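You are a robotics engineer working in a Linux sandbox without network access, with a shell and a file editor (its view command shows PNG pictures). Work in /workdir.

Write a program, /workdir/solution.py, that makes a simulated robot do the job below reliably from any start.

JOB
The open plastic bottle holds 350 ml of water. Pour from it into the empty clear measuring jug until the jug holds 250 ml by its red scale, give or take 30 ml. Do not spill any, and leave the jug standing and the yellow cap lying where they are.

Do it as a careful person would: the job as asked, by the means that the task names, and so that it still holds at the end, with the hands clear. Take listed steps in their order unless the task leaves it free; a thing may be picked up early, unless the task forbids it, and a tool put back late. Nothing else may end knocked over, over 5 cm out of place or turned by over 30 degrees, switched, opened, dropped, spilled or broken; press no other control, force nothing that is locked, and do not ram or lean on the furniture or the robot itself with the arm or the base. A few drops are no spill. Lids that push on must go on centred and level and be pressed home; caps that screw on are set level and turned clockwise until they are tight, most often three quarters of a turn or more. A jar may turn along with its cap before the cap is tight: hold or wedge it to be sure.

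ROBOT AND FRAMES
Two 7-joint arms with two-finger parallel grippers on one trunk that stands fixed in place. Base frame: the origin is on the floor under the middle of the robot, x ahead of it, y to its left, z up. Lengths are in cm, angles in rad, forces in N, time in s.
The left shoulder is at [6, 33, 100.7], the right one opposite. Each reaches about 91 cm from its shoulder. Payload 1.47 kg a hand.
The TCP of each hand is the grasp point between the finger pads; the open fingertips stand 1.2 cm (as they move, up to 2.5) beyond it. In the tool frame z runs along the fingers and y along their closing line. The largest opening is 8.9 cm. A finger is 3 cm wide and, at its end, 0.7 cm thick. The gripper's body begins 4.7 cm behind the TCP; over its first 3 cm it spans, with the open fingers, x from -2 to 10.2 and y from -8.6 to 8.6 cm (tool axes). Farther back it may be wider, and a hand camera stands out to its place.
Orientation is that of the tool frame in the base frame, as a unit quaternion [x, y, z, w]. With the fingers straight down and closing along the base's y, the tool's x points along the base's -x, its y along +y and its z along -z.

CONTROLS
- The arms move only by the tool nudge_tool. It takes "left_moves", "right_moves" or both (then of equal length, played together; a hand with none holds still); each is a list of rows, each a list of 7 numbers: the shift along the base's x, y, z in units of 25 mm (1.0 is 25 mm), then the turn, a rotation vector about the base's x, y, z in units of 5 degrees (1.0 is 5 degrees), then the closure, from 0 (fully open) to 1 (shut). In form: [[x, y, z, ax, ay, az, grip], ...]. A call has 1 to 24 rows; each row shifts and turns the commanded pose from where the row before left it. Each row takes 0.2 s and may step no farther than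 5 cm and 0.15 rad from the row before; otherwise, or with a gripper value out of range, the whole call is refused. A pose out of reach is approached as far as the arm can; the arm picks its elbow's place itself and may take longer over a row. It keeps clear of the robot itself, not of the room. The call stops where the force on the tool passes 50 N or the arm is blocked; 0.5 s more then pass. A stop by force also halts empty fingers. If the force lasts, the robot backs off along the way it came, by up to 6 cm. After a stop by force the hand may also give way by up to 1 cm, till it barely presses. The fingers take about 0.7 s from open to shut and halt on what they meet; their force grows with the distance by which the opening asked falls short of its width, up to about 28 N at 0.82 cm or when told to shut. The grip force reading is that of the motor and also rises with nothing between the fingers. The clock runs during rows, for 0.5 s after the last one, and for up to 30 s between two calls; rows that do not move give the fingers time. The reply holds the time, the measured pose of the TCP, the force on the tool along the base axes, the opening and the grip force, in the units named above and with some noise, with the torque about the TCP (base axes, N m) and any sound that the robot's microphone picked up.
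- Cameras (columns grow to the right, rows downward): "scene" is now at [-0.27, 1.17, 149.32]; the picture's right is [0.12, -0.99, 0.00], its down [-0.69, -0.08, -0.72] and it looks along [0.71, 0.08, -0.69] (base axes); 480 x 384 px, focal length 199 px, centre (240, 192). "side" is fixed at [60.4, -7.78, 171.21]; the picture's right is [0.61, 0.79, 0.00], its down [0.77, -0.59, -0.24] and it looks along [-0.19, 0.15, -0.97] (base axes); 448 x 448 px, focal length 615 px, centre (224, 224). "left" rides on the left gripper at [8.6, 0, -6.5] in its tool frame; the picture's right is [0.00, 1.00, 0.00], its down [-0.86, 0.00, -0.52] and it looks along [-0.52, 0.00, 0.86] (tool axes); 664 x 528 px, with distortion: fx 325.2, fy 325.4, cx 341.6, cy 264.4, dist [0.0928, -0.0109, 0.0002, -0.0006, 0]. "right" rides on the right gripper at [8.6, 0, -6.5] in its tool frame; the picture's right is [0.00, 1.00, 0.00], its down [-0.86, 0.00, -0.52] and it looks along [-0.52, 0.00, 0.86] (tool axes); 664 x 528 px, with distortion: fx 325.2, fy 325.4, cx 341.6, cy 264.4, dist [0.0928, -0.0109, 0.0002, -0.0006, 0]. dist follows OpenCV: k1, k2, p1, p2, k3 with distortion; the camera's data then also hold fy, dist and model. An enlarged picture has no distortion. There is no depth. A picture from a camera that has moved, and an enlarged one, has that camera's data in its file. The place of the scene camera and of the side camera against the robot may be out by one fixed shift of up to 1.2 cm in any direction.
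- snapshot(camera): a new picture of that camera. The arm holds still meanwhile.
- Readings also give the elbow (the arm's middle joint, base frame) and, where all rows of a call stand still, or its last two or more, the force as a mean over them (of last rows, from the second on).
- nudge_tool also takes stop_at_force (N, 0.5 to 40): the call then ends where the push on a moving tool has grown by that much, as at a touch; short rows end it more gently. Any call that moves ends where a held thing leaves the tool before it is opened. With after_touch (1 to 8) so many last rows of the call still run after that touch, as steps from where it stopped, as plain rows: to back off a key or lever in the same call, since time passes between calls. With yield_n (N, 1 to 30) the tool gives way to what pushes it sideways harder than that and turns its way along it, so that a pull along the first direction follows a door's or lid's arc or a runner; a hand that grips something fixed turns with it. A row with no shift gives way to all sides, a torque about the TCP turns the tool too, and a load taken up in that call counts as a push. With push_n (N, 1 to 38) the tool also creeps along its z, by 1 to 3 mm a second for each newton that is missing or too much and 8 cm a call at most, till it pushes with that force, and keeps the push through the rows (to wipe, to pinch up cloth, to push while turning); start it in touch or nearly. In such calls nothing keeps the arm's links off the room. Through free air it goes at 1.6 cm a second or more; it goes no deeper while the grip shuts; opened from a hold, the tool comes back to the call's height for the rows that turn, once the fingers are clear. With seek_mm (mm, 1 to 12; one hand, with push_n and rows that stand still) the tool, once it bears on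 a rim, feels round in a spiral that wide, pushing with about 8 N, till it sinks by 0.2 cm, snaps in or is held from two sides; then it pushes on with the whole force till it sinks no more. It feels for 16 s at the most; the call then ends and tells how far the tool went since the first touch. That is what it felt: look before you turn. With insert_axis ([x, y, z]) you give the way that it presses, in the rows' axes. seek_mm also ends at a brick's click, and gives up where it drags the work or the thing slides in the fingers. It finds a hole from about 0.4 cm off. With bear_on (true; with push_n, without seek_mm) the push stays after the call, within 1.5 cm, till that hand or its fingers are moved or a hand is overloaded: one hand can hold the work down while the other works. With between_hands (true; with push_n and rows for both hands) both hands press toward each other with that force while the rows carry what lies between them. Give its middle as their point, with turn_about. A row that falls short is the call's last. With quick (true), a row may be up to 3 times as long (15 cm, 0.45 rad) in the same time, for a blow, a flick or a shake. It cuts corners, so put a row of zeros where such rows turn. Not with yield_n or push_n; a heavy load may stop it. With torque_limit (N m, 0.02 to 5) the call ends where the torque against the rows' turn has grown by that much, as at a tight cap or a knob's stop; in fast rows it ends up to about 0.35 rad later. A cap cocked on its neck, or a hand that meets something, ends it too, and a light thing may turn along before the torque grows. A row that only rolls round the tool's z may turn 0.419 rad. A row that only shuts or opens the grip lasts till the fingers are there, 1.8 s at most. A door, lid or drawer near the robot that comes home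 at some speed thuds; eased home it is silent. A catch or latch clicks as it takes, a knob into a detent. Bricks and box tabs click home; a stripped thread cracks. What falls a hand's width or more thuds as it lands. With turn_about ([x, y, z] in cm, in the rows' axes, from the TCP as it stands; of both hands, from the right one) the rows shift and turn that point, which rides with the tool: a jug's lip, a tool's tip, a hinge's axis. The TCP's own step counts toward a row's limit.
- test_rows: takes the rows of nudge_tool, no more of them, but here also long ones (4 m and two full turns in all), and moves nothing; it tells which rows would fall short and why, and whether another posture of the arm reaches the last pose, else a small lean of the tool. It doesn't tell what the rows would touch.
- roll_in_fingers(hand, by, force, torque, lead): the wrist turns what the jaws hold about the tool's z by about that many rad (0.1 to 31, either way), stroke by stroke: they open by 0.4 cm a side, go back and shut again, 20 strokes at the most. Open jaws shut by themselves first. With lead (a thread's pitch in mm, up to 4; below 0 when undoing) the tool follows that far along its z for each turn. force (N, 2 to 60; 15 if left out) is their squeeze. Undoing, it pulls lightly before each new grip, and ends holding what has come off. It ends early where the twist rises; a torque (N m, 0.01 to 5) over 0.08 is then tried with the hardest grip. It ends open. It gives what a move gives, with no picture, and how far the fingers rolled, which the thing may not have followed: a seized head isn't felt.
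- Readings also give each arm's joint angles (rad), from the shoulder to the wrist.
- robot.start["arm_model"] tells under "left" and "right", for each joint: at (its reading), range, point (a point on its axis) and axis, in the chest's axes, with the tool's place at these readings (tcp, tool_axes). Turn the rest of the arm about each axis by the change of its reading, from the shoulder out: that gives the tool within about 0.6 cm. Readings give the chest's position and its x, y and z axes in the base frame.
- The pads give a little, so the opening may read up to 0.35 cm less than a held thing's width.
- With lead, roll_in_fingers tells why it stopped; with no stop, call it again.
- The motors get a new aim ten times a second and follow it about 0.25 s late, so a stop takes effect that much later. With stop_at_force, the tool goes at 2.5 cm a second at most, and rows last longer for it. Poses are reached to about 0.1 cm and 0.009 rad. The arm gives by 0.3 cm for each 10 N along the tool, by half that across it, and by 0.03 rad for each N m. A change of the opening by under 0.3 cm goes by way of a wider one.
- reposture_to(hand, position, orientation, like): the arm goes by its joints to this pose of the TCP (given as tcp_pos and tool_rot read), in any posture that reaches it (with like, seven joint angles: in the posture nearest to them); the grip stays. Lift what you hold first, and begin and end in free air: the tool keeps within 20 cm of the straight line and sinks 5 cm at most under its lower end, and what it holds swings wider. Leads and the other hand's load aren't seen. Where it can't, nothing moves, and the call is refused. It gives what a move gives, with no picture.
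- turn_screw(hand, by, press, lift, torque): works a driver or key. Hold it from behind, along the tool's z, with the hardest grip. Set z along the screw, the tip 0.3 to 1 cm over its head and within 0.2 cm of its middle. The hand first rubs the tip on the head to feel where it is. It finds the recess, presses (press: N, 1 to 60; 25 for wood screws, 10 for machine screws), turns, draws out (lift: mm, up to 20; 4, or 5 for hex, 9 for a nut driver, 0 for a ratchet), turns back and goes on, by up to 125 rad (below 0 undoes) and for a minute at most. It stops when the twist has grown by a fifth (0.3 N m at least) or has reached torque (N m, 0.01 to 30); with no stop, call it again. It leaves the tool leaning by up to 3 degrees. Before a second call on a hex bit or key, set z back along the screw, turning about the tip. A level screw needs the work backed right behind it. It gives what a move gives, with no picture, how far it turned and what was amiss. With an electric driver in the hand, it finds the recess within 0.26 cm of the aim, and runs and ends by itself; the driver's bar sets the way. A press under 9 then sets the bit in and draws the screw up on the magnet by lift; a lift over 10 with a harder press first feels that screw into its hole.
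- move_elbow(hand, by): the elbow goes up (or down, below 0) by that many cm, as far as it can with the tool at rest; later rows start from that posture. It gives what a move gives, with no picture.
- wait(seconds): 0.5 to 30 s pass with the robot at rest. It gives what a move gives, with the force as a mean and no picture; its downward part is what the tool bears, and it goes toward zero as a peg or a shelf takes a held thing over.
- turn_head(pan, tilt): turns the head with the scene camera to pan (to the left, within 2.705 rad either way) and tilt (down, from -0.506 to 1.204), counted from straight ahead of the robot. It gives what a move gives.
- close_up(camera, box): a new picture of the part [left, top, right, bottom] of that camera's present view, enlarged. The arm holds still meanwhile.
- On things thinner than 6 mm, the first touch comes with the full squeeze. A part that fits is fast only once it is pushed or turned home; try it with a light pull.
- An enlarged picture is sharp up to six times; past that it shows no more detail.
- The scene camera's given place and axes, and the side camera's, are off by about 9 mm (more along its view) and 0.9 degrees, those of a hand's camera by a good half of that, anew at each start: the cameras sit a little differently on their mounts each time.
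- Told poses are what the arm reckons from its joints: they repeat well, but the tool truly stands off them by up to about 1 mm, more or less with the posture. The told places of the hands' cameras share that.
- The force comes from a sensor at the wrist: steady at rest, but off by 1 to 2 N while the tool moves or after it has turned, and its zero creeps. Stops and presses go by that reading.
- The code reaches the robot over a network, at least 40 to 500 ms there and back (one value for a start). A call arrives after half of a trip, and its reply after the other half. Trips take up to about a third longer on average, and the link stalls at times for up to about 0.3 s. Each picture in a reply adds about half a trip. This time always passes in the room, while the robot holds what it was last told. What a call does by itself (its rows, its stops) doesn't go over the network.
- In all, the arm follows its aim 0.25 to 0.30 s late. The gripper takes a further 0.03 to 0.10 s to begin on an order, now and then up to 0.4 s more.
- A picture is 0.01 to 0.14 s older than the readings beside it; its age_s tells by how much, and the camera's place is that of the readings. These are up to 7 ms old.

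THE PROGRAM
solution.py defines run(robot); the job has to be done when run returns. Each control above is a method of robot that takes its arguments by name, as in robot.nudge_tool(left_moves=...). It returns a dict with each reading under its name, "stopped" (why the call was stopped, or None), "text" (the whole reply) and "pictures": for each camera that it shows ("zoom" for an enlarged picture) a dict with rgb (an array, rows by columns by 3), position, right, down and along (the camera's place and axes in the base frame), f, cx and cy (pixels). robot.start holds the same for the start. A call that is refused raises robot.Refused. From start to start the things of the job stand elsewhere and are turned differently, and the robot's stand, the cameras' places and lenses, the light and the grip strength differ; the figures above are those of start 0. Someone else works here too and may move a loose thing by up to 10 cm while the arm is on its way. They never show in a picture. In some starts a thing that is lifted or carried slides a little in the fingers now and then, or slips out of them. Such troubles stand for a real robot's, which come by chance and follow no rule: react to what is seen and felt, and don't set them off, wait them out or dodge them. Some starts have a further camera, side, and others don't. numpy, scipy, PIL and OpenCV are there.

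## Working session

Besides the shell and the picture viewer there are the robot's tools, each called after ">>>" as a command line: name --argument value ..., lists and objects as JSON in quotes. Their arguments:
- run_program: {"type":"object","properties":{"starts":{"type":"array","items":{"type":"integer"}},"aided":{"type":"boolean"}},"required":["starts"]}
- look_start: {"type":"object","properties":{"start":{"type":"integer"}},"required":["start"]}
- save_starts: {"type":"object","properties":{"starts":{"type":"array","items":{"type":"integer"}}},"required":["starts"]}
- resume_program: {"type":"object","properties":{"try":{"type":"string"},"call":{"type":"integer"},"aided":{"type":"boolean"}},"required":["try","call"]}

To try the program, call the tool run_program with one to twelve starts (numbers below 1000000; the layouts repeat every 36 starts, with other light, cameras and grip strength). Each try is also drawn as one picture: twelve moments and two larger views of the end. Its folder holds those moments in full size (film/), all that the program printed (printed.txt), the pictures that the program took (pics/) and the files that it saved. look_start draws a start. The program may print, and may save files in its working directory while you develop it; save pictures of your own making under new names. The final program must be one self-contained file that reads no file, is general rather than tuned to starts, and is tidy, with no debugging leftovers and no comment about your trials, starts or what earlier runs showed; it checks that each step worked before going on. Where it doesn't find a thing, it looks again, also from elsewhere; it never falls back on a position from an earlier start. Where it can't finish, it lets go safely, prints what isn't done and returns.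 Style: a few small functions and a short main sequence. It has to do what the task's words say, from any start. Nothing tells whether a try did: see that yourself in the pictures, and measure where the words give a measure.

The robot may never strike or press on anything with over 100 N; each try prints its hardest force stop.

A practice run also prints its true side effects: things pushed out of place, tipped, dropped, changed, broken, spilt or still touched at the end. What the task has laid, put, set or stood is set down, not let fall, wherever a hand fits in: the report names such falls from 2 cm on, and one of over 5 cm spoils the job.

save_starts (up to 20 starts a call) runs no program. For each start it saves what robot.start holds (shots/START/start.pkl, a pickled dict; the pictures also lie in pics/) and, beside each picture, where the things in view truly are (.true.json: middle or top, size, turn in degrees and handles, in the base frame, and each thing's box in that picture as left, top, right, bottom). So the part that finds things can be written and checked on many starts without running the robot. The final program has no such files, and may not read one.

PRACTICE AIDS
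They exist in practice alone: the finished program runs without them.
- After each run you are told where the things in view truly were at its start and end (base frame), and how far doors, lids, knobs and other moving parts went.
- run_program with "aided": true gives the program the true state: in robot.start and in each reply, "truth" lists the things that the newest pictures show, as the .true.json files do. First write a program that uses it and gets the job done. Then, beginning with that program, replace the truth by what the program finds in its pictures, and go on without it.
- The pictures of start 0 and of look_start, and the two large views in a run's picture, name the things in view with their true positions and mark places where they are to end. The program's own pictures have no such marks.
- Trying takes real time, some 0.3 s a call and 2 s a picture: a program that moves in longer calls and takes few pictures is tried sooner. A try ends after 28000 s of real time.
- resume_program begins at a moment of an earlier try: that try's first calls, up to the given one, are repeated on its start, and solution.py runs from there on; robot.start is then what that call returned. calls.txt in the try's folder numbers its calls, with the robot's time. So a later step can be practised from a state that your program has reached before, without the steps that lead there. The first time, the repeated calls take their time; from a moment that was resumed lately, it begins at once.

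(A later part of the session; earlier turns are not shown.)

```bash
cd /workdir/dev; cat mk.sh; wc -l p*.py dev_tail.py; cat p1_head.py p2_see.py
```

```text
#!/bin/bash
# mk.sh final | log | extra
cd /workdir/dev; cat p1_head.py p2_see.py p3_plan.py p4_steps.py > ../solution.py
if [ "$1" != final ]; then cat dev_tail.py >> ../solution.py; [ "$1" = extra ] && echo "EXTRA = True" >> ../solution.py || echo "EXTRA = False" >> ../solution.py; fi
python -c "exec(open('/workdir/solution.py').read())" && wc -l ../solution.py
  228 p1_head.py
  230 p2_see.py
  116 p3_plan.py
  237 p4_steps.py
   67 dev_tail.py
  878 total
"""Pour 250 ml from the open bottle into the measuring jug, then stand the bottle back.

One hand holds the bottle from the side and rolls it over the jug in small steps, while the
head camera (or the idle hand's) follows the jug, the bottle's neck and the water level.
Lengths are in cm and angles in rad. A pose is a pair (TCP position, tool axes as columns).
"""
from collections import namedtuple
from contextlib import suppress
from functools import partial

import cv2
import numpy as np
from scipy.ndimage import map_coordinates, maximum_filter
from scipy.spatial.transform import Rotation

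TARGET_ML, TOLERANCE_ML = 250, 30
ENOUGH_ML = TARGET_ML - TOLERANCE_ML / 2   # from here on the jug is not topped up
ATTEMPTS = 12
TABLE_Z = 75.0
UP = np.array([0.0, 0.0, 1.0])

BOTTLE_RADIUS, BOTTLE_HEIGHT = 3.2, 21.3
RING_HEIGHT = 19.9                   # the yellow ring on the bottle's neck
JUG_REACH, JUG_HEIGHT = 10.2, 14.5   # the reach takes in the handle, wherever it points
JUG_FLARE = 0.069                    # growth of the jug's radius with height
SCALE_ML, SCALE_HEIGHTS = (0, 125, 250, 375, 500), (0.3, 1.96, 3.57, 5.12, 6.61)   # the red marks

GRIP_HEIGHT = 9.5                    # on the bottle, well below its shoulder
GRIP_PITCH = np.radians(12)          # keeps the wrist off the table and the camera off the neck
GRIP_SHORT = 0.4                     # the TCP stays this short of the bottle's axis
RING_IN_GRIP = np.array([GRIP_SHORT, 0.0, RING_HEIGHT - GRIP_HEIGHT])
LIFT = 4.5                           # clears the cap, even if the bottle slides
SLIDE_LIMIT = 2.0                    # beyond this the bottle is gripped anew
POUR_HEIGHT = 19.0                   # of the TCP, so that the lower finger clears the handle
DRY_TILT, BRINK_TILT = np.radians([62, 78])   # the full bottle is far from running, and about to
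WET_TILT, MAX_TILT = np.radians([90, 99])     # water must show in the jug, and the bottle is nearly empty
ML_PER_RAD = 1450                             # no more than this runs out for the tilt beyond the brink


class Trouble(Exception):
    """A step did not work."""


class Slid(Trouble):
    """The bottle is still held, but has slid too far in the fingers."""


class Moved(Trouble):
    """The jug is seen in a new place."""


# ---------------------------------------------------------------- geometry

def turn(vector):
    return cv2.Rodrigues(np.asarray(vector, float))[0]


def unit(vector):
    return vector / np.linalg.norm(vector)


def heading(angle):
    return np.array([np.cos(angle), np.sin(angle), 0.0])


def bearing(vector):
    return np.arctan2(vector[1], vector[0])


def on_table(point):
    return np.r_[point[:2], TABLE_Z]


def apart(a, b):
    return np.linalg.norm((a - b)[..., :2], axis=-1)


def difference(a, b):
    """Shift and rotation vector that lead from pose a to pose b."""
    return b[0] - a[0], cv2.Rodrigues(b[1] @ a[1].T)[0].ravel()


def subdivide(poses, stride, swing):
    """The path through the poses, in steps of at most that length and angle."""
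    path = [poses[0]]
    for a, b in zip(poses, poses[1:]):
        shift, spin = difference(a, b)
        count = int(max(np.linalg.norm(shift) / stride, np.linalg.norm(spin) / swing)) + 1
        path += [(a[0] + shift * k / count, turn(spin * k / count) @ a[1]) for k in range(1, count + 1)]
    return path


def side_on(yaw, pitch=GRIP_PITCH):
    """Tool axes with the fingers towards yaw and pitched down, the camera on top."""
    z = np.cos(pitch) * heading(yaw) - np.sin(pitch) * UP
    y = heading(yaw - np.pi / 2)
    return np.column_stack([np.cross(y, z), y, z])


def bottle_in_grip(ring):
    """Base and axes of the bottle in the grip's frame, given its ring: it leans about its middle, if at all."""
    ahead, left, up = ring - RING_IN_GRIP
    axes = turn(np.cross(UP, unit([ahead + 0.15 * up, left, RING_HEIGHT - BOTTLE_HEIGHT / 2])))
    return ring - RING_HEIGHT * axes[:, 2], axes


# ---------------------------------------------------------------- the arms

class Arm:
    """One arm: its kinematic model, its latest readings and its checked moves."""

    REST = np.array([0.19, -0.83, 0.12, 2.09, -0.04, 1.45, -2.85])   # camera on the table, head's view free

    def __init__(self, robot, name):
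        self.robot, self.name, self.readings = robot, name, robot.start
        self.closure, self.ring, self.mount_error = 0.0, RING_IN_GRIP, None
        self.side = 1 if name == "left" else -1
        model = {key: np.array(value) for key, value in robot.start["arm_model"][name].items()}
        origin, axes = np.array(robot.start["chest position"]), np.array(robot.start["chest axes"])
        self.links = list(zip(origin + model["point"] @ axes, model["axis"] @ axes, model["at"]))
        self.tool = origin + model["tcp"] @ axes, (model["tool_axes"] @ axes).T
        self.limits = model["range"].T
        self.shoulder = self.links[0][0]

    def read(self, what):
        return np.array(self.readings[f"{self.name}_{what}"])

    def pose(self):
        return self.read("tcp_pos"), Rotation.from_quat(self.read("tool_rot")).as_matrix()

    def yaw(self):
        return bearing(self.pose()[1][:, 2])

    def tilt(self):
        return np.arccos(np.clip(self.grip_frame()[1][2, 2], -1, 1))

    def grip_frame(self):
        """The TCP, and axes that ride with the hand: ahead, left and up when it takes the bottle."""
        tcp, axes = self.pose()
        return tcp, axes @ side_on(0.0).T

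    def holds_bottle(self):
        return self.closure > 0 and abs(self.read("grip_width") - 2 * BOTTLE_RADIUS) < 1.0

    def slide(self):
        return RING_IN_GRIP[2] - self.ring[2]

    def bottle_pose(self):
        (tcp, frame), (base, axes) = self.grip_frame(), bottle_in_grip(self.ring)
        return tcp + frame @ base, frame @ axes

    def holding(self, foot, yaw):
        """The pose in which the held bottle is upright with its base at foot."""
        base, axes = bottle_in_grip(self.ring)
        frame = turn(yaw * UP) @ axes.T
        return foot - frame @ base, frame @ side_on(0.0)

    def chain(self, joints):
        """Tool pose, joint positions and joint axes at these joint angles."""
        axes, shift, points, hinges = np.eye(3), np.zeros(3), [], []
        for (point, hinge, zero), angle in zip(self.links, joints):
            points.append(axes @ point + shift)
            hinges.append(axes @ hinge)
            axes = axes @ turn(hinge * (angle - zero))
            shift = points[-1] - axes @ point
        return (axes @ self.tool[0] + shift, axes @ self.tool[1]), np.array(points), np.array(hinges)

    def solve(self, pose, joints):
        """Joint angles that reach the pose with the least motion, as the arm does; else None."""
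        for _ in range(40):
            now, points, hinges = self.chain(joints)
            shift, spin = difference(now, pose)
            error = np.concatenate([shift, 30 * spin])
            if np.linalg.norm(error) < 0.1:
                return joints
            jacobian = np.vstack([np.cross(hinges, now[0] - points).T, 30 * hinges.T])
            step = jacobian.T @ np.linalg.solve(jacobian @ jacobian.T + np.eye(6), error)
            joints = joints + step / max(1.0, abs(step).max() / 0.3)
        return None

    def rehearse(self, poses, joints):
        """The postures along a path through the poses; None if the arm can't follow it."""
        postures = []
        for pose in subdivide(poses, 3.0, 0.15):
            joints = self.solve(pose, joints)
            if joints is None:
                return None
            postures.append(joints)
        return postures

    def call(self, control, **arguments):
        self.readings = getattr(self.robot, control)(**arguments)
        return self.readings["stopped"]

    def nudge(self, poses, stride, swing, **limits):
        """Move through the poses; returns why the robot stopped early, or None."""
        path = subdivide([self.pose(), *poses], stride, swing)
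        rows = [np.r_[shift / 2.5, np.degrees(spin) / 5, self.closure].tolist()
                for shift, spin in map(difference, path, path[1:])]
        for first in range(0, len(rows), 24):
            stopped = self.call("nudge_tool", **{f"{self.name}_moves": rows[first:first + 24]}, **limits)
            if stopped:
                return stopped
        return None

    def move(self, *poses, stride=2.0, swing=0.06):
        self.confirm(poses[-1], self.nudge(poses, stride, swing))

    def take_posture(self, joints, detours=3):
        """Go there by the joints; where the robot finds no way, go half-way first."""
        pose = self.chain(joints)[0]
        try:
            self.confirm(pose, self.call("reposture_to", hand=self.name, position=pose[0].tolist(), like=joints.tolist(),
                                         orientation=Rotation.from_matrix(pose[1]).as_quat().tolist()))
        except self.robot.Refused:
            if not detours:
                raise
            for posture in ((self.read("joint angles") + joints) / 2, joints):
                self.take_posture(posture, detours - 1)

    def confirm(self, pose, stopped):
        shift, spin = difference(self.pose(), pose)
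        if stopped or np.linalg.norm(shift) > 0.8 or np.linalg.norm(spin) > 0.05:
            raise Trouble(f"the {self.name} hand did not get there: {stopped or 'it fell short'}")

    def grip(self, closure):
        self.closure, self.ring = closure, RING_IN_GRIP
        self.call("nudge_tool", **{f"{self.name}_moves": [[0, 0, 0, 0, 0, 0, closure]] * 2})


# ---------------------------------------------------------------- seeing

CAMERA_AXES = ("right", "down", "along")


def project(picture, points):
    """Pixel (column, row) of points of the base frame."""
    local = (points - picture["position"]) @ np.column_stack([picture[key] for key in CAMERA_AXES])
    flat = local[..., :2] / np.maximum(local[..., 2:], 1.0)
    if "dist" in picture:
        square = np.minimum((flat ** 2).sum(-1, keepdims=True), 3.0)
        flat = flat * (1 + square * (picture["dist"][0] + square * picture["dist"][1]))
    return flat * [picture["f"], picture.get("fy", picture["f"])] + [picture["cx"], picture["cy"]]


def in_frame(picture, origin, axes):
    """The picture, with its camera's place and axes told in another frame."""
    return {**picture, "position": (picture["position"] - origin) @ axes,
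            **{key: picture[key] @ axes for key in CAMERA_AXES}}


def pixels_per_cm(picture, points):
    return picture["f"] / np.maximum((points - picture["position"]) @ picture["along"], 1.0)


def sample(image, pixels):
    return map_coordinates(image, [pixels[..., 1], pixels[..., 0]], order=1, cval=np.nan)


def darkness(picture):
    return -np.log(picture["rgb"].mean(2) + 8)


def greenness(picture):
    red, green, _ = np.moveaxis(np.log(picture["rgb"] + 8.0), 2, 0)
    return 2.5 * (green - red)


def tint(picture):
    """The clear jug and its water make what lies behind them a little greener, and mostly darker."""
    return greenness(picture) + 0.15 * darkness(picture)


def yellowness(picture):
    red, green, blue = np.moveaxis(picture["rgb"].astype(float), 2, 0)
    return np.maximum(green - blue - 0.5 * abs(red - green), 0) / (green + 40)


def on_circle(feet, angles, radius, height):
    """Points at these angles on a circle above each foot."""
    return feet[:, None] + np.stack(np.broadcast_arrays(radius * np.cos(angles), radius * np.sin(angles), height), -1)


def cone_outline(lower, upper, feet, eye):
    """Outline of an open truncated cone, given by the radius and height of both its ends."""
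    (r0, h0), (r1, h1) = lower, upper
    sight = eye - feet
    near = bearing(sight.T)[:, None]
    flank = np.arccos(np.clip((r0 + max(r1 - r0, 0) * sight[:, 2] / (h1 - h0)) / apart(eye, feet), 0, 0.9))[:, None]
    arc, line = np.linspace(-1, 1, 13), np.linspace(0, 1, 9 if h1 - h0 > r0 else 4)
    rise = r0 + line * (r1 - r0), h0 + line * (h1 - h0)
    return [on_circle(feet, near + flank * arc, r0, h0),
            on_circle(feet, near + flank, *rise),
            on_circle(feet, near + np.pi + (np.pi - flank) * arc, r1, h1),
            on_circle(feet, near - flank * arc, r1 - 0.1, h1),
            on_circle(feet, near - flank, *rise)[:, ::-1]]


def finger_outline(tcps, _eye):
    """Outline of the open fingers' ends, in the tool frame."""
    corners = np.array([[1.4, 5.2, -0.3], [1.4, 5.2, 1.25], [1.3, 4.44, 1.2], [-1.4, 4.44, 1.2], [-1.4, 4.44, -1.3]])
    edge = np.vstack([np.linspace(a, b, 4, endpoint=False) for a, b in zip(corners, corners[1:])])
    return [tcps[:, None] + edge, tcps[:, None] + edge[::-1] * [1, -1, 1]]


# A thing is known by its outline: the curves, for each trial place, that have its inside on their left.
# The inside stands out in one measure of colour, by a contrast between faint and strong; a clear thing
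# is also known by its sharp edges. Height is that of its middle above its foot, grain the size of its
# finest features, enough the likeness that counts.
Shape = namedtuple("Shape", "outline height grain measure faint strong enough clear", defaults=[False])
JUG = Shape(partial(cone_outline, (5.0, 0.1), (6.0, JUG_HEIGHT)),
            JUG_HEIGHT / 2, 0.4, tint, 0.03, 0.35, 0.34, True)
RING = Shape(partial(cone_outline, (1.58, RING_HEIGHT - 0.25), (1.54, RING_HEIGHT + 0.25)),
             RING_HEIGHT, 0.2, yellowness, 0.15, 5.0, 0.33)
FINGERS = Shape(finger_outline, 0.0, 0.2, darkness, 0.7, 9.0, 0.6)


def pieces(picture, curves):
    """Middle and direction, in the picture, of each piece of the curves."""
    pixels = project(picture, curves)
    along = np.diff(pixels, axis=1)
    return pixels[:, :-1] + along / 2, np.arctan2(along[..., 1], along[..., 0])


def contrast(picture, image, curves, reach):
    """By how much the image is higher left of each piece of the curves than right of it, reach cm away."""
    middle, angle = pieces(picture, curves)
    left = np.stack([np.sin(angle), -np.cos(angle)], -1)
    left *= np.maximum(reach * pixels_per_cm(picture, curves[:, :1]), 1.5)[..., None]
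    return np.nan_to_num(sample(image, middle + left) - sample(image, middle - left))


def fine_edges(picture, length):
    """For each of 16 directions, how plainly (0 to 1) each pixel lies on a sharp edge of about that length."""
    image = darkness(picture).astype(np.float32)
    image -= cv2.GaussianBlur(image, (0, 0), 6)
    x, y = np.meshgrid(*[np.arange(-int(2 * length), int(2 * length) + 1)] * 2)
    edges = []
    for angle in np.arange(16) * np.pi / 16:
        along, across = x * np.cos(angle) + y * np.sin(angle), y * np.cos(angle) - x * np.sin(angle)
        kernel = across * np.exp(-(across / 1.8) ** 2 / 2 - (along / length) ** 2 / 2)
        edges.append(abs(cv2.filter2D(image, -1, kernel / abs(kernel).sum())))
    clutter = 3 * cv2.GaussianBlur(np.mean(edges, axis=0), (0, 0), length) + 0.001
    return [edge ** 2 / (edge ** 2 + clutter ** 2) for edge in edges]


def sharpness(picture, outline, scale, reach):
    """How much of each outline runs within reach cm of a sharp edge, whichever side of it is the darker."""
    slack = int(0.6 * max(reach, 0.17) * scale)
    edges = np.array([cv2.blur(cv2.dilate(edge, np.ones((2 * slack + 1,) * 2)), (slack | 1,) * 2)
                      for edge in fine_edges(picture, max(0.7 * scale, 3))])
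    middle, angle = map(np.hstack, zip(*(pieces(picture, curves) for curves in outline)))
    return map_coordinates(edges, [np.round(angle * 16 / np.pi) % 16, middle[..., 1], middle[..., 0]], order=0).mean(1)


def likeness(picture, shape, feet, reach):
    """How well (up to 1) the picture shows the shape standing at each foot, to within reach cm."""
    outline, scale = shape.outline(feet, picture["position"]), np.median(pixels_per_cm(picture, feet + shape.height * UP))
    image = cv2.GaussianBlur(shape.measure(picture), (0, 0), max(0.5 * reach * scale, 0.9))
    steps = np.hstack([contrast(picture, image, curves, reach) for curves in outline])
    score = np.mean(steps / np.hypot(steps, shape.faint) / (1 + (steps / shape.strong) ** 2), axis=1)
    return 0.4 * score + 0.6 * sharpness(picture, outline, scale, reach) if shape.clear else score


def lattice(*ticks):
    return np.stack(np.meshgrid(*ticks, indexing="ij"), -1)


def fit(picture, shape, foot, span, within="table"):
    """The shape's foot, sought up to span cm away: on the table, across the view or in space. None if unseen."""
    ways = np.array([picture["right"], picture["down"], 2 * unit(foot + shape.height * UP - picture["position"])])
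    ways = {"table": np.eye(3)[:2], "view": ways[:2], "space": ways}[within]
    for step in (shape.grain, 0.09, 0.03):
        ticks = np.arange(-round(span / step), round(span / step) + 1) * step
        feet = foot + lattice(*[ticks] * len(ways)).reshape(-1, len(ways)) @ ways
        scores = likeness(picture, shape, feet, max(step, 0.08))
        foot, span = feet[scores.argmax()], 1.5 * step
    fit.score=scores.max();fit.foot=foot
    return foot if scores.max() > shape.enough else None


def search(pictures, shape):
    """The place on the table where the pictures, though slightly out of register, best agree on the shape."""
    step = 2.5 * shape.grain
    feet = lattice(np.arange(22, 108, step), np.arange(-50, 45, step), [TABLE_Z])[:, :, 0]
    total = 0
    for picture in pictures:
        scores = likeness(picture, shape, feet.reshape(-1, 3), 0.7 * step).reshape(feet.shape[:2])
        total = total + maximum_filter(scores, int(4 / step) + 1) + 0.2 * scores
    return feet.reshape(-1, 3)[total.argmax()]


def read_level(picture, jug):
    """The ml on the jug's scale, from how high the water's edge runs above that of the base; None if hidden."""
    images = [cv2.GaussianBlur(measure(picture), (0, 0), 0.9) for measure in (darkness, greenness)]
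    front, heights = bearing(picture["position"] - jug), np.arange(-1.0, 6.0, 0.03)
    offsets = lattice(np.linspace(-0.3, 0.3, 5), heights).reshape(-1, 2) @ [heading(front + np.pi / 2), UP]

    def edge(radius, side=0.0, above=0.0, either_way=False):
        """Strength of an arc on the jug's wall, for each sideways shift and height."""
        angles, radii = front + side + np.linspace(-0.9, 0.9, 61), radius + JUG_FLARE * offsets[:, 2:]
        darker, greener = (contrast(picture, image, on_circle(jug + offsets, angles, radii, above), 0.1) for image in images)
        steps = greener + (abs(darker) if either_way else darker)
        return np.mean(steps / np.hypot(steps, 0.15), axis=1).reshape(-1, len(heights))

    base = (edge(5.0, either_way=True) + edge(4.8, above=SCALE_HEIGHTS[0], either_way=True)) * (heights < 1.0)
    water = (edge(4.78) + maximum_filter(edge(4.78, side=np.pi), (1, 41))) * (heights > 1.3)   # it may rock a little
    shift = (base.max(1) + water.max(1)).argmax()
    height = heights[water[shift].argmax()] - heights[base[shift].argmax()]
    read_level.info=shift,heights[base[shift].argmax()],base.max(),water.max(),height
    if water.max() < 0.7:
        return 0.0 if base.max() > 0.6 else None
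    return np.interp(height, SCALE_HEIGHTS, SCALE_ML) if base.max() > 0.8 else None


class Camera:
    """A camera at rest: one whole picture tells where to enlarge, and things at known places set its aim right."""

    def __init__(self, robot, name):
        self.robot, self.name, self.aim = robot, name, np.eye(3)
        self.view = robot.snapshot(camera=name)["pictures"][name]

    def aimed(self, picture):
        return {**picture, **{key: self.aim @ picture[key] for key in CAMERA_AXES}}

    def register(self, seen, known):
        eye = self.view["position"]
        self.aim = turn(np.cross(unit(seen - eye), unit(known - eye))) @ self.aim

    def zoom(self, middle, radius):
        centre, half = project(self.aimed(self.view), middle), radius * pixels_per_cm(self.view, middle)
        box = np.clip([centre - half, centre + half], 0, self.view["rgb"].shape[1::-1]).astype(int)
        if min(box[1] - box[0]) < 20:
            return self.robot.snapshot(camera=self.name)["pictures"][self.name]
        return self.robot.close_up(camera=self.name, box=box.ravel().tolist())["pictures"]["zoom"]

    def find(self, shape, foot, span):
        """Where the shape stands, up to span cm from foot; None if it isn't seen."""
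        return fit(self.aimed(self.zoom(foot + shape.height * UP, span + 9)), shape, foot, span)


def hand_picture(arm, picture=None):
    """A picture from the hand, the camera's place set right by where it has shown the open fingers."""
    picture, (tcp, axes) = picture or Camera(arm.robot, arm.name).view, arm.pose()
    if arm.mount_error is None and not arm.closure:
        arm.mount_error = fit(in_frame(picture, tcp, axes), FINGERS, np.zeros(3), 1.2, "space")
    return picture if arm.mount_error is None else {**picture, "position": picture["position"] - axes @ arm.mount_error}


def see_hold(arm):
    """Note where the held bottle's ring is: it comes down into the hand's view only if the bottle slides."""
    picture = in_frame(hand_picture(arm), *arm.grip_frame())
    if np.mean(yellowness(picture) > 0.3) > 0.002:
        foot = fit(picture, RING._replace(enough=0.45), np.array([1.8, 0.0, -GRIP_HEIGHT - 3.6]), 3.0, "space")
        if foot is not None:
            arm.ring = foot + RING_HEIGHT * UP
```

```bash
cd /workdir/dev; cat p3_plan.py p4_steps.py dev_tail.py; cat r1.py lean.py
```

```text
# ---------------------------------------------------------------- planning

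# Balls (x, y, z, radius) in the tool frame that cover the hand, and the bottle's lower half in it.
HAND_BALLS = np.array([[0, 4.5, 0, 1.8], [0, -4.5, 0, 1.8], [0, 6.3, -6, 2.5], [0, -6.3, -6, 2.5],
                       [0, 0, -10, 5.5], [0, 0, -16, 5], [0, 0, -23, 5.5], [8.5, 0, -8, 3]])
BOTTLE_BALLS = np.array([[-7, 0, 1.5, BOTTLE_RADIUS], [0, 0, 0, BOTTLE_RADIUS]])
HALF_WIDTH = 48.0   # the room beside the robot is not known to be free beyond this


def crowding(arm, postures, things, balls=HAND_BALLS):
    """Cost of how near the arm comes to the table, the room, its own base and things (foot, radius, height)."""
    idle_hand = arm.chain(arm.REST)[0][0] * [1, -1, 1] + [-4, 0, 6]
    worst = 0.0
    for joints in postures:
        (tcp, axes), points, _ = arm.chain(joints)
        centres = np.vstack([tcp + balls[:, :3] @ axes.T, np.linspace(points[4], points[3], 5)])
        radii = np.r_[balls[:, 3], 5, 6, 6, 6, 8]
        gaps = [centres[:, 2] - TABLE_Z, HALF_WIDTH - abs(centres[:, 1]),
                np.linalg.norm(centres - idle_hand, axis=1) - 14]
        for foot, radius, height in [*things, (arm.shoulder - 25 * UP, 8, 30)]:
            gaps.append(np.maximum(apart(centres, foot) - radius, centres[:, 2] - foot[2] - height))
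        stretch = 15 * max(0.0, 1.1 - joints[3]) ** 2
        strain = 15 * max(0.0, 0.25 - min(*(joints - arm.limits[0]), *(arm.limits[1] - joints))) ** 2
        worst = max(worst, max(0.0, 2 - np.min(gaps - radii)) + stretch + strain)
    return worst


def approach_poses(bottle, yaw):
    """From above and behind the bottle down to the grip, with the neck in view on the way."""
    stages = (11, 24, 0.4), (9, 7, GRIP_PITCH), (4.5, 3.4, GRIP_PITCH), (GRIP_SHORT, 0, GRIP_PITCH)
    return [(bottle + (GRIP_HEIGHT + above) * UP - back * heading(yaw), side_on(yaw, pitch))
            for back, above, pitch in stages]


def pour_pose(arm, jug, yaw, tilt):
    """Upright the bottle hangs low beside the jug; from DRY_TILT on its mouth is over the jug's middle."""
    early = max(0.0, 1 - tilt / DRY_TILT)
    yaw += arm.side * 0.3 * early
    inward = heading(yaw - arm.side * np.pi / 2)
    distance = 1.5 + (BOTTLE_HEIGHT - GRIP_HEIGHT) + 7 * early - arm.slide() * (1 - early)
    height = POUR_HEIGHT - early ** 2 * (POUR_HEIGHT - GRIP_HEIGHT - LIFT - arm.slide())
    return jug - distance * inward - heading(yaw) + height * UP, turn(tilt * np.cross(UP, inward)) @ side_on(yaw)


def tilt_poses(arm, jug, yaw, first, last):
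    return [pour_pose(arm, jug, yaw, tilt) for tilt in np.linspace(first, last, int(abs(last - first) / 0.25) + 2)]


def cheapest(options):
    return min(options, key=lambda option: option[0], default=None)


def plan_carry(arm, joints, begin, end, jug):
    """(cost, poses, last posture) of the best way past the jug: direct, round its near side or over it."""
    front = bearing(arm.shoulder - jug)
    first, last = (front + bearing(turn(-front * UP) @ (pose[0] - jug)) for pose in (begin, end))
    round_it = [(np.r_[(jug + 24 * heading(first + part * (last - first)))[:2], end[0][2]],
                 turn(part * difference(begin, end)[1]) @ begin[1]) for part in (0.3, 0.7)]
    over_it = [(position + (JUG_HEIGHT + 2) * UP, axes) for position, axes in (begin, end)]
    options = []
    for detour, via in ((0.0, []), (0.3, round_it), (1.5, over_it)):
        if options and cheapest(options)[0] <= detour:
            break
        postures = arm.rehearse([begin, *via, end], joints)
        if postures:
            cost = crowding(arm, postures[1:], [(jug, JUG_REACH, JUG_HEIGHT)], np.vstack([HAND_BALLS, BOTTLE_BALLS]))
            options.append((detour + cost, [*via, end], postures[-1]))
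    return cheapest(options)


def plan_pour(arm, joints, begin, jug):
    """(cost, yaw, carrying poses) of the best side to pour from, or None."""
    options = []
    for swerve in (0.0, 0.2, -0.2, 0.4, -0.4, 0.6):
        if options and cheapest(options)[0] <= 2 * abs(swerve):
            break
        yaw = bearing(jug - arm.shoulder) + arm.side * swerve
        poses = tilt_poses(arm, jug, yaw, 0.0, MAX_TILT)
        carry = plan_carry(arm, joints, begin, poses[0], jug)
        postures = carry and arm.rehearse(poses, carry[2])
        if postures:
            options.append((2 * abs(swerve) + carry[0] + crowding(arm, postures, []), yaw, carry[1]))
    return cheapest(options)


def plan_grips(arm, bottle, jug):
    """(cost, yaw, postures from the grip back up) of each side that the bottle can be taken from."""
    options = []
    for swerve in np.arange(-1.5, 1.6, 0.25):
        yaw = bearing(bottle - arm.shoulder) + swerve
        poses = approach_poses(bottle, yaw)[::-1]
        plane = bearing(bottle - 25 * heading(yaw) - arm.shoulder)
        elbow_up = np.array([-arm.side * plane, 0.7, 0, 1.7, 0, -0.9, 0])
        first = arm.rehearse([(bottle - 25 * (heading(yaw) - heading(plane)) + GRIP_HEIGHT * UP, side_on(plane)),
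                              poses[0]], elbow_up)
        postures = first and arm.rehearse(poses, first[-1])
        if postures:
            cost = 0.5 * abs(swerve) + crowding(arm, postures, [(jug, JUG_REACH, JUG_HEIGHT)])
            options.append((cost, yaw, postures))
    return sorted(options, key=lambda option: option[0])


def plan_job(arms, bottle, jug):
    """The arm, grip yaw and first posture that suit both the bottle and the jug best."""
    options = []
    for arm in arms:
        for cost, yaw, postures in plan_grips(arm, bottle, jug)[:3]:
            if options and cheapest(options)[0] <= cost:
                break
            position, axes = approach_poses(bottle, yaw)[-1]
            pour = plan_pour(arm, postures[0], (position + LIFT * UP, axes), jug)
            if pour:
                options.append((cost + pour[0], arm, yaw, postures[-1]))
    if not options:
        raise Trouble("neither hand reaches both the bottle and the jug")
    return cheapest(options)


# ---------------------------------------------------------------- the steps

class Table:
    """Where the bottle and the jug stand, the ml that the jug holds and at most can hold by now, and the cameras."""

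    def __init__(self):
        self.bottle = self.jug = self.home = None
        self.ml, self.most_ml, self.cameras = 0.0, 0.0, []

    def survey(self, robot, arms):
        """Find both things with the head's and the hands' cameras, from other viewpoints if need be."""
        for pan, swing in ((-0.05, 0.0), (0.2, 1.0), (-0.3, -1.0)):
            for arm in arms:
                arm.take_posture(arm.REST + swing * np.array([0.1, 0.3, 0, -0.3, 0, 0.15, 0]))
            robot.turn_head(pan=pan, tilt=0.8)
            self.cameras = head, left, right = [Camera(robot, name) for name in ("scene", "left", "right")]
            pictures = [head.zoom(68 * heading(pan) + 80 * UP, 45), left.view, right.view]
            self.bottle, self.jug = (self.locate(shape, search(pictures, shape)) for shape in (RING, JUG))
            if self.bottle is not None and self.jug is not None:
                return
        raise Trouble("the standing bottle and jug were not both found")

    def locate(self, shape, guess):
        """The place that two or more cameras confirm, the nearer ones counting for more; else None."""
        sightings = [(camera, camera.find(shape, guess, 5)) for camera in self.cameras]
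        sightings = [(camera, foot) for camera, foot in sightings if foot is not None]
        if len(sightings) < 2:
            return None
        weights = [pixels_per_cm(camera.view, foot) for camera, foot in sightings]
        place = np.average([foot for _, foot in sightings], axis=0, weights=weights)
        for camera, foot in sightings:
            camera.register(foot + shape.height * UP, place + shape.height * UP)
        return place

    def check_jug(self):
        """Look for the jug again: it has moved if a camera sees it elsewhere and none in its old place."""
        before = self.jug
        for camera in self.cameras:
            foot = camera.find(JUG, before, 12)
            if foot is not None:
                self.jug = foot
                if apart(foot, before) < 2.0:
                    return
        if self.jug is not before:
            raise Moved("the jug is not where it was")


def reach_out(robot, arms, table):
    """Choose the arm and bring its hand above the bottle; returns the arm and the yaw to grip with."""
    table.survey(robot, arms)
    _, arm, yaw, posture = plan_job(arms, table.bottle, table.jug)
    table.cameras = [camera for camera in table.cameras if camera.name != arm.name]
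    arm.take_posture(posture)
    return arm, yaw


def take_bottle(arm, table, yaw):
    """Close in on the bottle, looking before each move, then grip and lift it."""
    for stage, span, within, leeway in ((1, 6, "table", 3.0), (2, 1.4, "space", 1.5), (3, 1.4, "view", 0.9)):
        if stage < 3:
            table.check_jug()
        from_afar = Camera(arm.robot, arm.name).zoom(table.bottle + RING_HEIGHT * UP, 9) if stage == 1 else None
        foot = fit(hand_picture(arm, from_afar), RING, table.bottle, span, within)
        if foot is None or apart(foot, table.bottle) > leeway:
            raise Trouble("the bottle is not where it was")
        table.bottle = on_table(foot)
        arm.move(approach_poses(table.bottle, yaw)[stage])
    arm.grip(1.0)
    if not arm.holds_bottle():
        raise Trouble("the fingers missed the bottle")
    if table.home is None:
        table.home = table.bottle
    arm.move(arm.holding(table.bottle + LIFT * UP, yaw), stride=1.0)
    check_hold(arm)


def check_hold(arm, slide_limit=SLIDE_LIMIT):
    if not arm.holds_bottle():
        raise Trouble("the bottle has slipped out of the fingers")
    see_hold(arm)
    if arm.slide() > slide_limit:
        raise Slid(f"the bottle has slid {arm.slide():.1f} cm in the fingers")


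def carry(arm, table, poses, slide_limit=SLIDE_LIMIT):
    """Go through the poses in short legs, so as not to run into a shifted jug or drag a sliding bottle."""
    for pose in subdivide([arm.pose(), *poses], 6.0, 0.4)[1:]:
        table.check_jug()
        arm.move(pose, swing=0.08)
        check_hold(arm, slide_limit)


def carry_to_jug(arm, table):
    """Bring the bottle beside the jug; returns the yaw to pour with."""
    for _ in range(4):
        plan = plan_pour(arm, arm.read("joint angles"), arm.pose(), table.jug)
        if not plan:
            raise Trouble("the jug is out of this hand's reach")
        with suppress(Moved):
            carry(arm, table, plan[2])
            return plan[1]
    raise Trouble("the jug does not stay in its place")


def watch(arm, table, least):
    """Place the jug by the held bottle's ring, seen in the same picture, and read the ml in it."""
    (base, axes), before = arm.bottle_pose(), table.jug
    ring = base + RING_HEIGHT * axes[:, 2]
    for camera in table.cameras:
        picture = camera.zoom(before + 12 * UP, 15)
        offset = fit(in_frame(camera.aimed(picture), base, axes), RING, np.zeros(3), 4, "view")
        if offset is not None:
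            camera.register(ring + axes @ offset, ring)
        foot = fit(camera.aimed(picture), JUG, before, 11)
        ml = None if foot is None else read_level(camera.aimed(picture), foot)
        if ml and ml > table.most_ml:
            ml = 0.0   # a mark on the dry wall, not water
        if ml is not None and ml >= least:
            table.jug, table.ml = foot, ml
            if apart(foot, before) < 2.0:
                return
    if table.jug is before:
        raise Trouble("the jug and its water are not seen under the bottle's mouth")


def fill(arm, table, jug, yaw):
    """From DRY_TILT, tip the bottle in ever smaller steps till the water is at the mark or the jug shifts."""
    tilt, brink = DRY_TILT, BRINK_TILT + table.ml / ML_PER_RAD
    try:
        while table.ml < TARGET_ML - 9 and tilt < MAX_TILT and apart(jug, table.jug) < 2.5:
            tilt = max(tilt + np.clip((TARGET_ML - table.ml) / ML_PER_RAD / 3, 0.005, 0.035), min(tilt + 0.15, brink))
            table.most_ml = max(table.most_ml, ML_PER_RAD * (tilt - BRINK_TILT))
            arm.move(pour_pose(arm, jug, yaw, tilt), swing=0.03)
            arm.call("wait", seconds=1.3)
            check_hold(arm)
            watch(arm, table, least=table.ml - 30 if table.ml > 100 else 50 * (tilt > WET_TILT))
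    finally:
        arm.move(pour_pose(arm, jug, yaw, DRY_TILT))


def pour(arm, table, yaw):
    """Roll the bottle over the jug, fill till the calm water is at the mark, and right the bottle."""
    jug = table.jug
    try:
        carry(arm, table, tilt_poses(arm, jug, yaw, 0.0, DRY_TILT)[1:])
        for _ in range(4):
            arm.call("wait", seconds=1.0)
            watch(arm, table, least=50 * (table.ml > 100))
            if table.ml > ENOUGH_ML:
                return
            if apart(jug, table.jug) > 4.0:
                raise Moved("the jug is not under the bottle's mouth")
            if apart(jug, table.jug) > 1.5:
                jug = table.jug
                carry(arm, table, [pour_pose(arm, jug, yaw, DRY_TILT)])
            fill(arm, table, jug, yaw)
        raise Trouble("the water does not reach the mark")
    finally:
        arm.move(*tilt_poses(arm, jug, yaw, arm.tilt(), 0.0)[1:])


def carry_home(arm, table, yaw):
    """Carry the bottle back over its own place, or as near to there as the jug now lets it."""
    for _ in range(4):
        check_hold(arm, np.inf)
        away, base = table.home - table.jug, arm.bottle_pose()[0]
        place = table.jug + unit(away) * max(np.linalg.norm(away), JUG_REACH + BOTTLE_RADIUS + 1)
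        if apart(base, place) < 2.5 and abs(arm.yaw() - yaw) < 0.3:
            return
        begin = arm.holding(on_table(base) + LIFT * UP, arm.yaw())
        plan = plan_carry(arm, arm.read("joint angles"), begin, arm.holding(place + LIFT * UP, yaw), table.jug)
        if not plan:
            raise Trouble("there is no way back for the bottle")
        with suppress(Slid, Moved):
            carry(arm, table, [begin, *plan[1]], arm.slide() + SLIDE_LIMIT)


def set_down(arm, table):
    """Right the bottle about its base, and lower it till the table takes it."""
    base, yaw = arm.bottle_pose()[0], arm.yaw()
    table.bottle = on_table(base)
    arm.nudge([arm.holding(base, yaw)], 1.0, 0.06)
    if not arm.nudge([arm.holding(table.bottle - 2.0 * UP, yaw)], 0.3, 0.06, stop_at_force=4):
        raise Trouble("the bottle did not meet the table")


def let_go(arm, table):
    """Set down what is held, open the hand and take it back up."""
    if arm.holds_bottle():
        set_down(arm, table)
    arm.grip(0.0)
    way_out = [pose for pose in approach_poses(table.bottle, arm.yaw())[::-1] if pose[0][2] > arm.pose()[0][2] + 1]
    if way_out:
        arm.move(*way_out)


def attempt(table, arm, yaw):
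    """One go with one grip. Whatever comes of it, the bottle is stood back."""
    try:
        take_bottle(arm, table, yaw)
        pour(arm, table, carry_to_jug(arm, table))
    finally:
        with suppress(Trouble):
            carry_home(arm, table, yaw)
        let_go(arm, table)


def report(robot, arms, table):
    """Look at the table once more with the hands drawn back, and tell what is done and what isn't."""
    done = "Done" if abs(table.ml - TARGET_ML) <= TOLERANCE_ML else "Not done"
    print(f"{done}: the jug was last seen to hold {table.ml:.0f} ml of the {TARGET_ML} ml asked for.")
    try:
        if any(arm.holds_bottle() for arm in arms):
            raise Trouble("the bottle is still in the hand")
        table.survey(robot, arms)
        if table.home is not None and apart(table.bottle, table.home) > 5:
            raise Trouble("the bottle stands away from its place")
    except (Trouble, robot.Refused) as trouble:
        print(f"Not done: {trouble}.")


def run(robot):
    arms, table, grip = [Arm(robot, "right"), Arm(robot, "left")], Table(), None
    for arm in arms:
        hand_picture(arm, robot.start["pictures"][arm.name])
    for _ in range(ATTEMPTS):
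        try:
            grip = grip or reach_out(robot, arms, table)
            attempt(table, *grip)
        except (Trouble, robot.Refused) as trouble:
            print(f"Trouble: {trouble}.")
            grip = grip if isinstance(trouble, Slid) else None
        if table.ml > ENOUGH_ML or any(arm.holds_bottle() for arm in arms):
            break
    report(robot, arms, table)


# ================= development logging
import pickle, time, traceback
np.set_printoptions(precision=2, suppress=True, linewidth=200)
_run = run
_lines = []
def _say(*a, loud=False):
    _lines.append(' '.join(map(str, a)))
    if loud: print(*a)
class _Spy:
    def __init__(s, robot):
        s._r = robot; s.start = robot.start; s.Refused = robot.Refused; s.log = [('start', {}, robot.start)]; s.now = robot.start; s.T = {}
    def __getattr__(s, name):
        def f(**k):
            try: o = getattr(s._r, name)(**k)
            except s.Refused as e: _say('   REFUSED', len(s.log), name, e, loud=True); raise
            s.log.append((name, k, o)); n = len(s.log) - 1
            if 'left_tcp_pos' in o or 'right_tcp_pos' in o: s.now = {**s.now, **o}
            if o.get('stopped'): _say('   STOP', n, name, o['stopped'][:150], loud='as much as' not in o['stopped'])
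            if 'out of reach' in o['text']: _say('   SHORT', n, [l for l in o['text'].split('\n') if 'out of reach' in l][0][:200], loud=True)
            for t in o.get('truth') or []:
                c = np.array(t['centre']) if 'centre' in t else None
                held = [h for h in ('left', 'right') if s.now[h + '_grip_width'] < 8]
                if t['name'] == 'water bottle' and held:
                    h = held[0]; R = Rotation.from_quat(s.now[h + '_tool_rot']).as_matrix() @ side_on(0.).T
                    d = (c - s.now[h + '_tcp_pos']) @ R - [0, 0, 1.13]; s.T.pop('water bottle', 0)
                    if np.abs(d - s.T.get('inhand', 99)).max() > .5: _say('   INHAND', n, d.round(1), t['tilt'], loud=True); s.T['inhand'] = d
                elif c is not None:
                    if t['name'] in s.T and apart(c, s.T[t['name']]) > .3: _say('   MOVED', n, t['name'], c - s.T[t['name']], loud=True)
                    s.T[t['name']] = c
                    if t['name'] == 'measuring jug': s.T['J'] = np.r_[c[:2], 75] - 1.45 * heading(np.radians(t['yaw']))
            return o
        return f
def run(robot):
    spy = _Spy(robot); G = globals()
    def wrap(owner, name, show):
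        g = owner[name]
        def f(*a, **k):
            r = g(*a, **k); m = show(r, *a, **k)
            if m: _say('%3d %5.1f' % (len(spy.log) - 1, spy.now['time']), name, *m, loud=name == 'plan_job')
            return r
        owner[name] = f
    fits = []; mls = []; q4 = []
    def sfit(r, pic, shape, foot, span, within='table'):
        n = 'JUG' if shape.grain > .3 else 'RING' if shape is RING else 'FING'
        d = fit.foot - spy.T['J'] if n == 'JUG' and 'J' in spy.T else fit.foot
        if any(f.name == 'watch' for f in traceback.extract_stack()) and r is not None: fits.append('%s %s %.2f' % (n[0], d, fit.score)); return
        return n, within, span, d, '%.2f' % fit.score, 'MISS' * (r is None)
    def slevel(r, pic, jug):
        spy.levels.append((len(spy.log) - 1, {k: v for k, v in pic.items() if k != 'rgb'}, jug)); r = -1 if r is None else r
        fits.append('ml %.0f %s' % (r, np.array(read_level.info))); mls.append(round(r))
    def swatch(r, arm, table, *a, **k):
        spy.table = table; q4.append(arm.read('joint angles')[3])
        m = ['tilt %.1f' % np.degrees(arm.tilt()), 'g %.0f' % (-102 * spy.now.get(arm.name + '_mean force', [0] * 3)[2])] + fits[:]; fits.clear(); return m
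    spy.levels = []
    wrap(G, 'fit', sfit); wrap(G, 'read_level', slevel); wrap(G, 'watch', swatch)
    wrap(G, 'see_hold', lambda r, arm: (arm.ring, arm.read('grip_width'), arm.read('wrist_force'), arm.pose()[0], arm.read('joint angles')))
    wrap(G, 'plan_job', lambda r, arms, b, j: (r[1].name, 'cost %.2f yaw %.2f' % (r[0], r[2]), b[:2], j[:2]))
    try:
        _run(spy)
        if 'table' in spy.__dict__ and spy.table.jug is not None:
            print('levels', *mls[-7:], 'q4 %.2f' % min(q4), end=' FINAL ')
            for c in spy.table.cameras:
                pic = c.aimed(c.zoom(spy.table.jug + 7 * UP, 11)); fit(pic, JUG, spy.table.jug, 4); print(round(read_level(pic, fit.foot) or -1), end=' ')
    finally:
        pickle.dump({'log': spy.log, 'levels': spy.levels}, open('log.pkl', 'wb')); open('log.txt', 'w').write('\n'.join(_lines) + '\n')
from tsee import *
exec(open('p3_plan.py').read())
np.set_printoptions(precision=2)
class R: pass
def arms(d):
    r=R();r.start=d;return [Arm(r,n) for n in('left','right')]
S=[load(s)[0] for s in range(36)]+[pickle.load(open(f,'rb'))['log'][0][2] for f in glob.glob('../runs/015*/log.pkl')+['../runs/013_start65/log.pkl']]
a,b=arms(S[0]);pose=a.chain(a.REST)[0];print(pose[0],a.chain(a.REST)[1])
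for q1 in(.1,0,-.1):
    q=a.REST.copy()
    for i in range(200):
        q[0]=q1;q=a.solve(pose,q)
    print(q,a.chain(q)[1][3],b.chain(q)[1][3],a.chain(q)[1][4])
    if q1==0: NEW=q.round(2)
def wide(a,*qs):
    P=np.array([a.chain(q)[1] for x,y in zip(qs,qs[1:]) for q in np.linspace(x,y,12)]);return (P[:,3,1]*a.side).max(),(P[:,4,1]*a.side).max()
for name,rest,via in(('old',a.REST,0),('new',NEW,0),('newvia',NEW,1)):
    o=[]
    for d in S:
        for a in arms(d):
            q=a.read('joint angles');v=np.where([1,0,1,0,1,0,1],rest,q);e=a.chain(q)[1][3,1]*a.side
            w=wide(a,q,*[v]*via,rest);o.append((e,w[0]-max(e,35),w[1],*a.chain(v)[0][0]*[1,a.side,1]))
    o=np.array(o);print(name,o.min(0),o.max(0),o[o[:,0]<38.5,1].max())
# working postures
for f in sorted(glob.glob('../runs/01[35]*/log.pkl')):
    L=pickle.load(open(f,'rb'))['log'];A={a.name:a for a in arms(L[0][2])};now=dict(L[0][2]);m={}
    for n,(name,k,o) in enumerate(L[3:]):
        if name=='reposture_to' and n>8:
            a=A[k['hand']];q=np.array(k['like']);q0=np.array(now[a.name+'_joint angles']);r=lambda q:NEW if abs(q-a.REST).max()<.1 else q
            m.setdefault(a.name+' rep',[]).append(max(wide(a,r(q0) if n>20 else NEW,r(q))))
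        now.update(o)
        for h in A:
            if h+'_moves' in k: m.setdefault(h+' work',[]).append((A[h].chain(np.array(o[h+'_joint angles']))[1][3:,1]*A[h].side).max())
    print(f[8:-8],{k:round(float(max(v)),1) for k,v in m.items()})
from common import *
import sys,re,collections
C=collections.Counter()
for f in sorted(sum([glob.glob(f'../runs/{r}_*/log.pkl') for r in sys.argv[1:]],[])):
    L=pickle.load(open(f,'rb'))['log']
    for n,(name,k,o) in enumerate(L):
        for l in o['text'].split('\n'):
            if not re.match(r'(left_|right_|time|chest|head)',l): C[re.sub(r'-?[0-9.]+','#',l)[:110]]+=1
            if 'leant' in l: print(f[8:-8],n,name,l)
for k,v in C.most_common(40): print(v,k)
```

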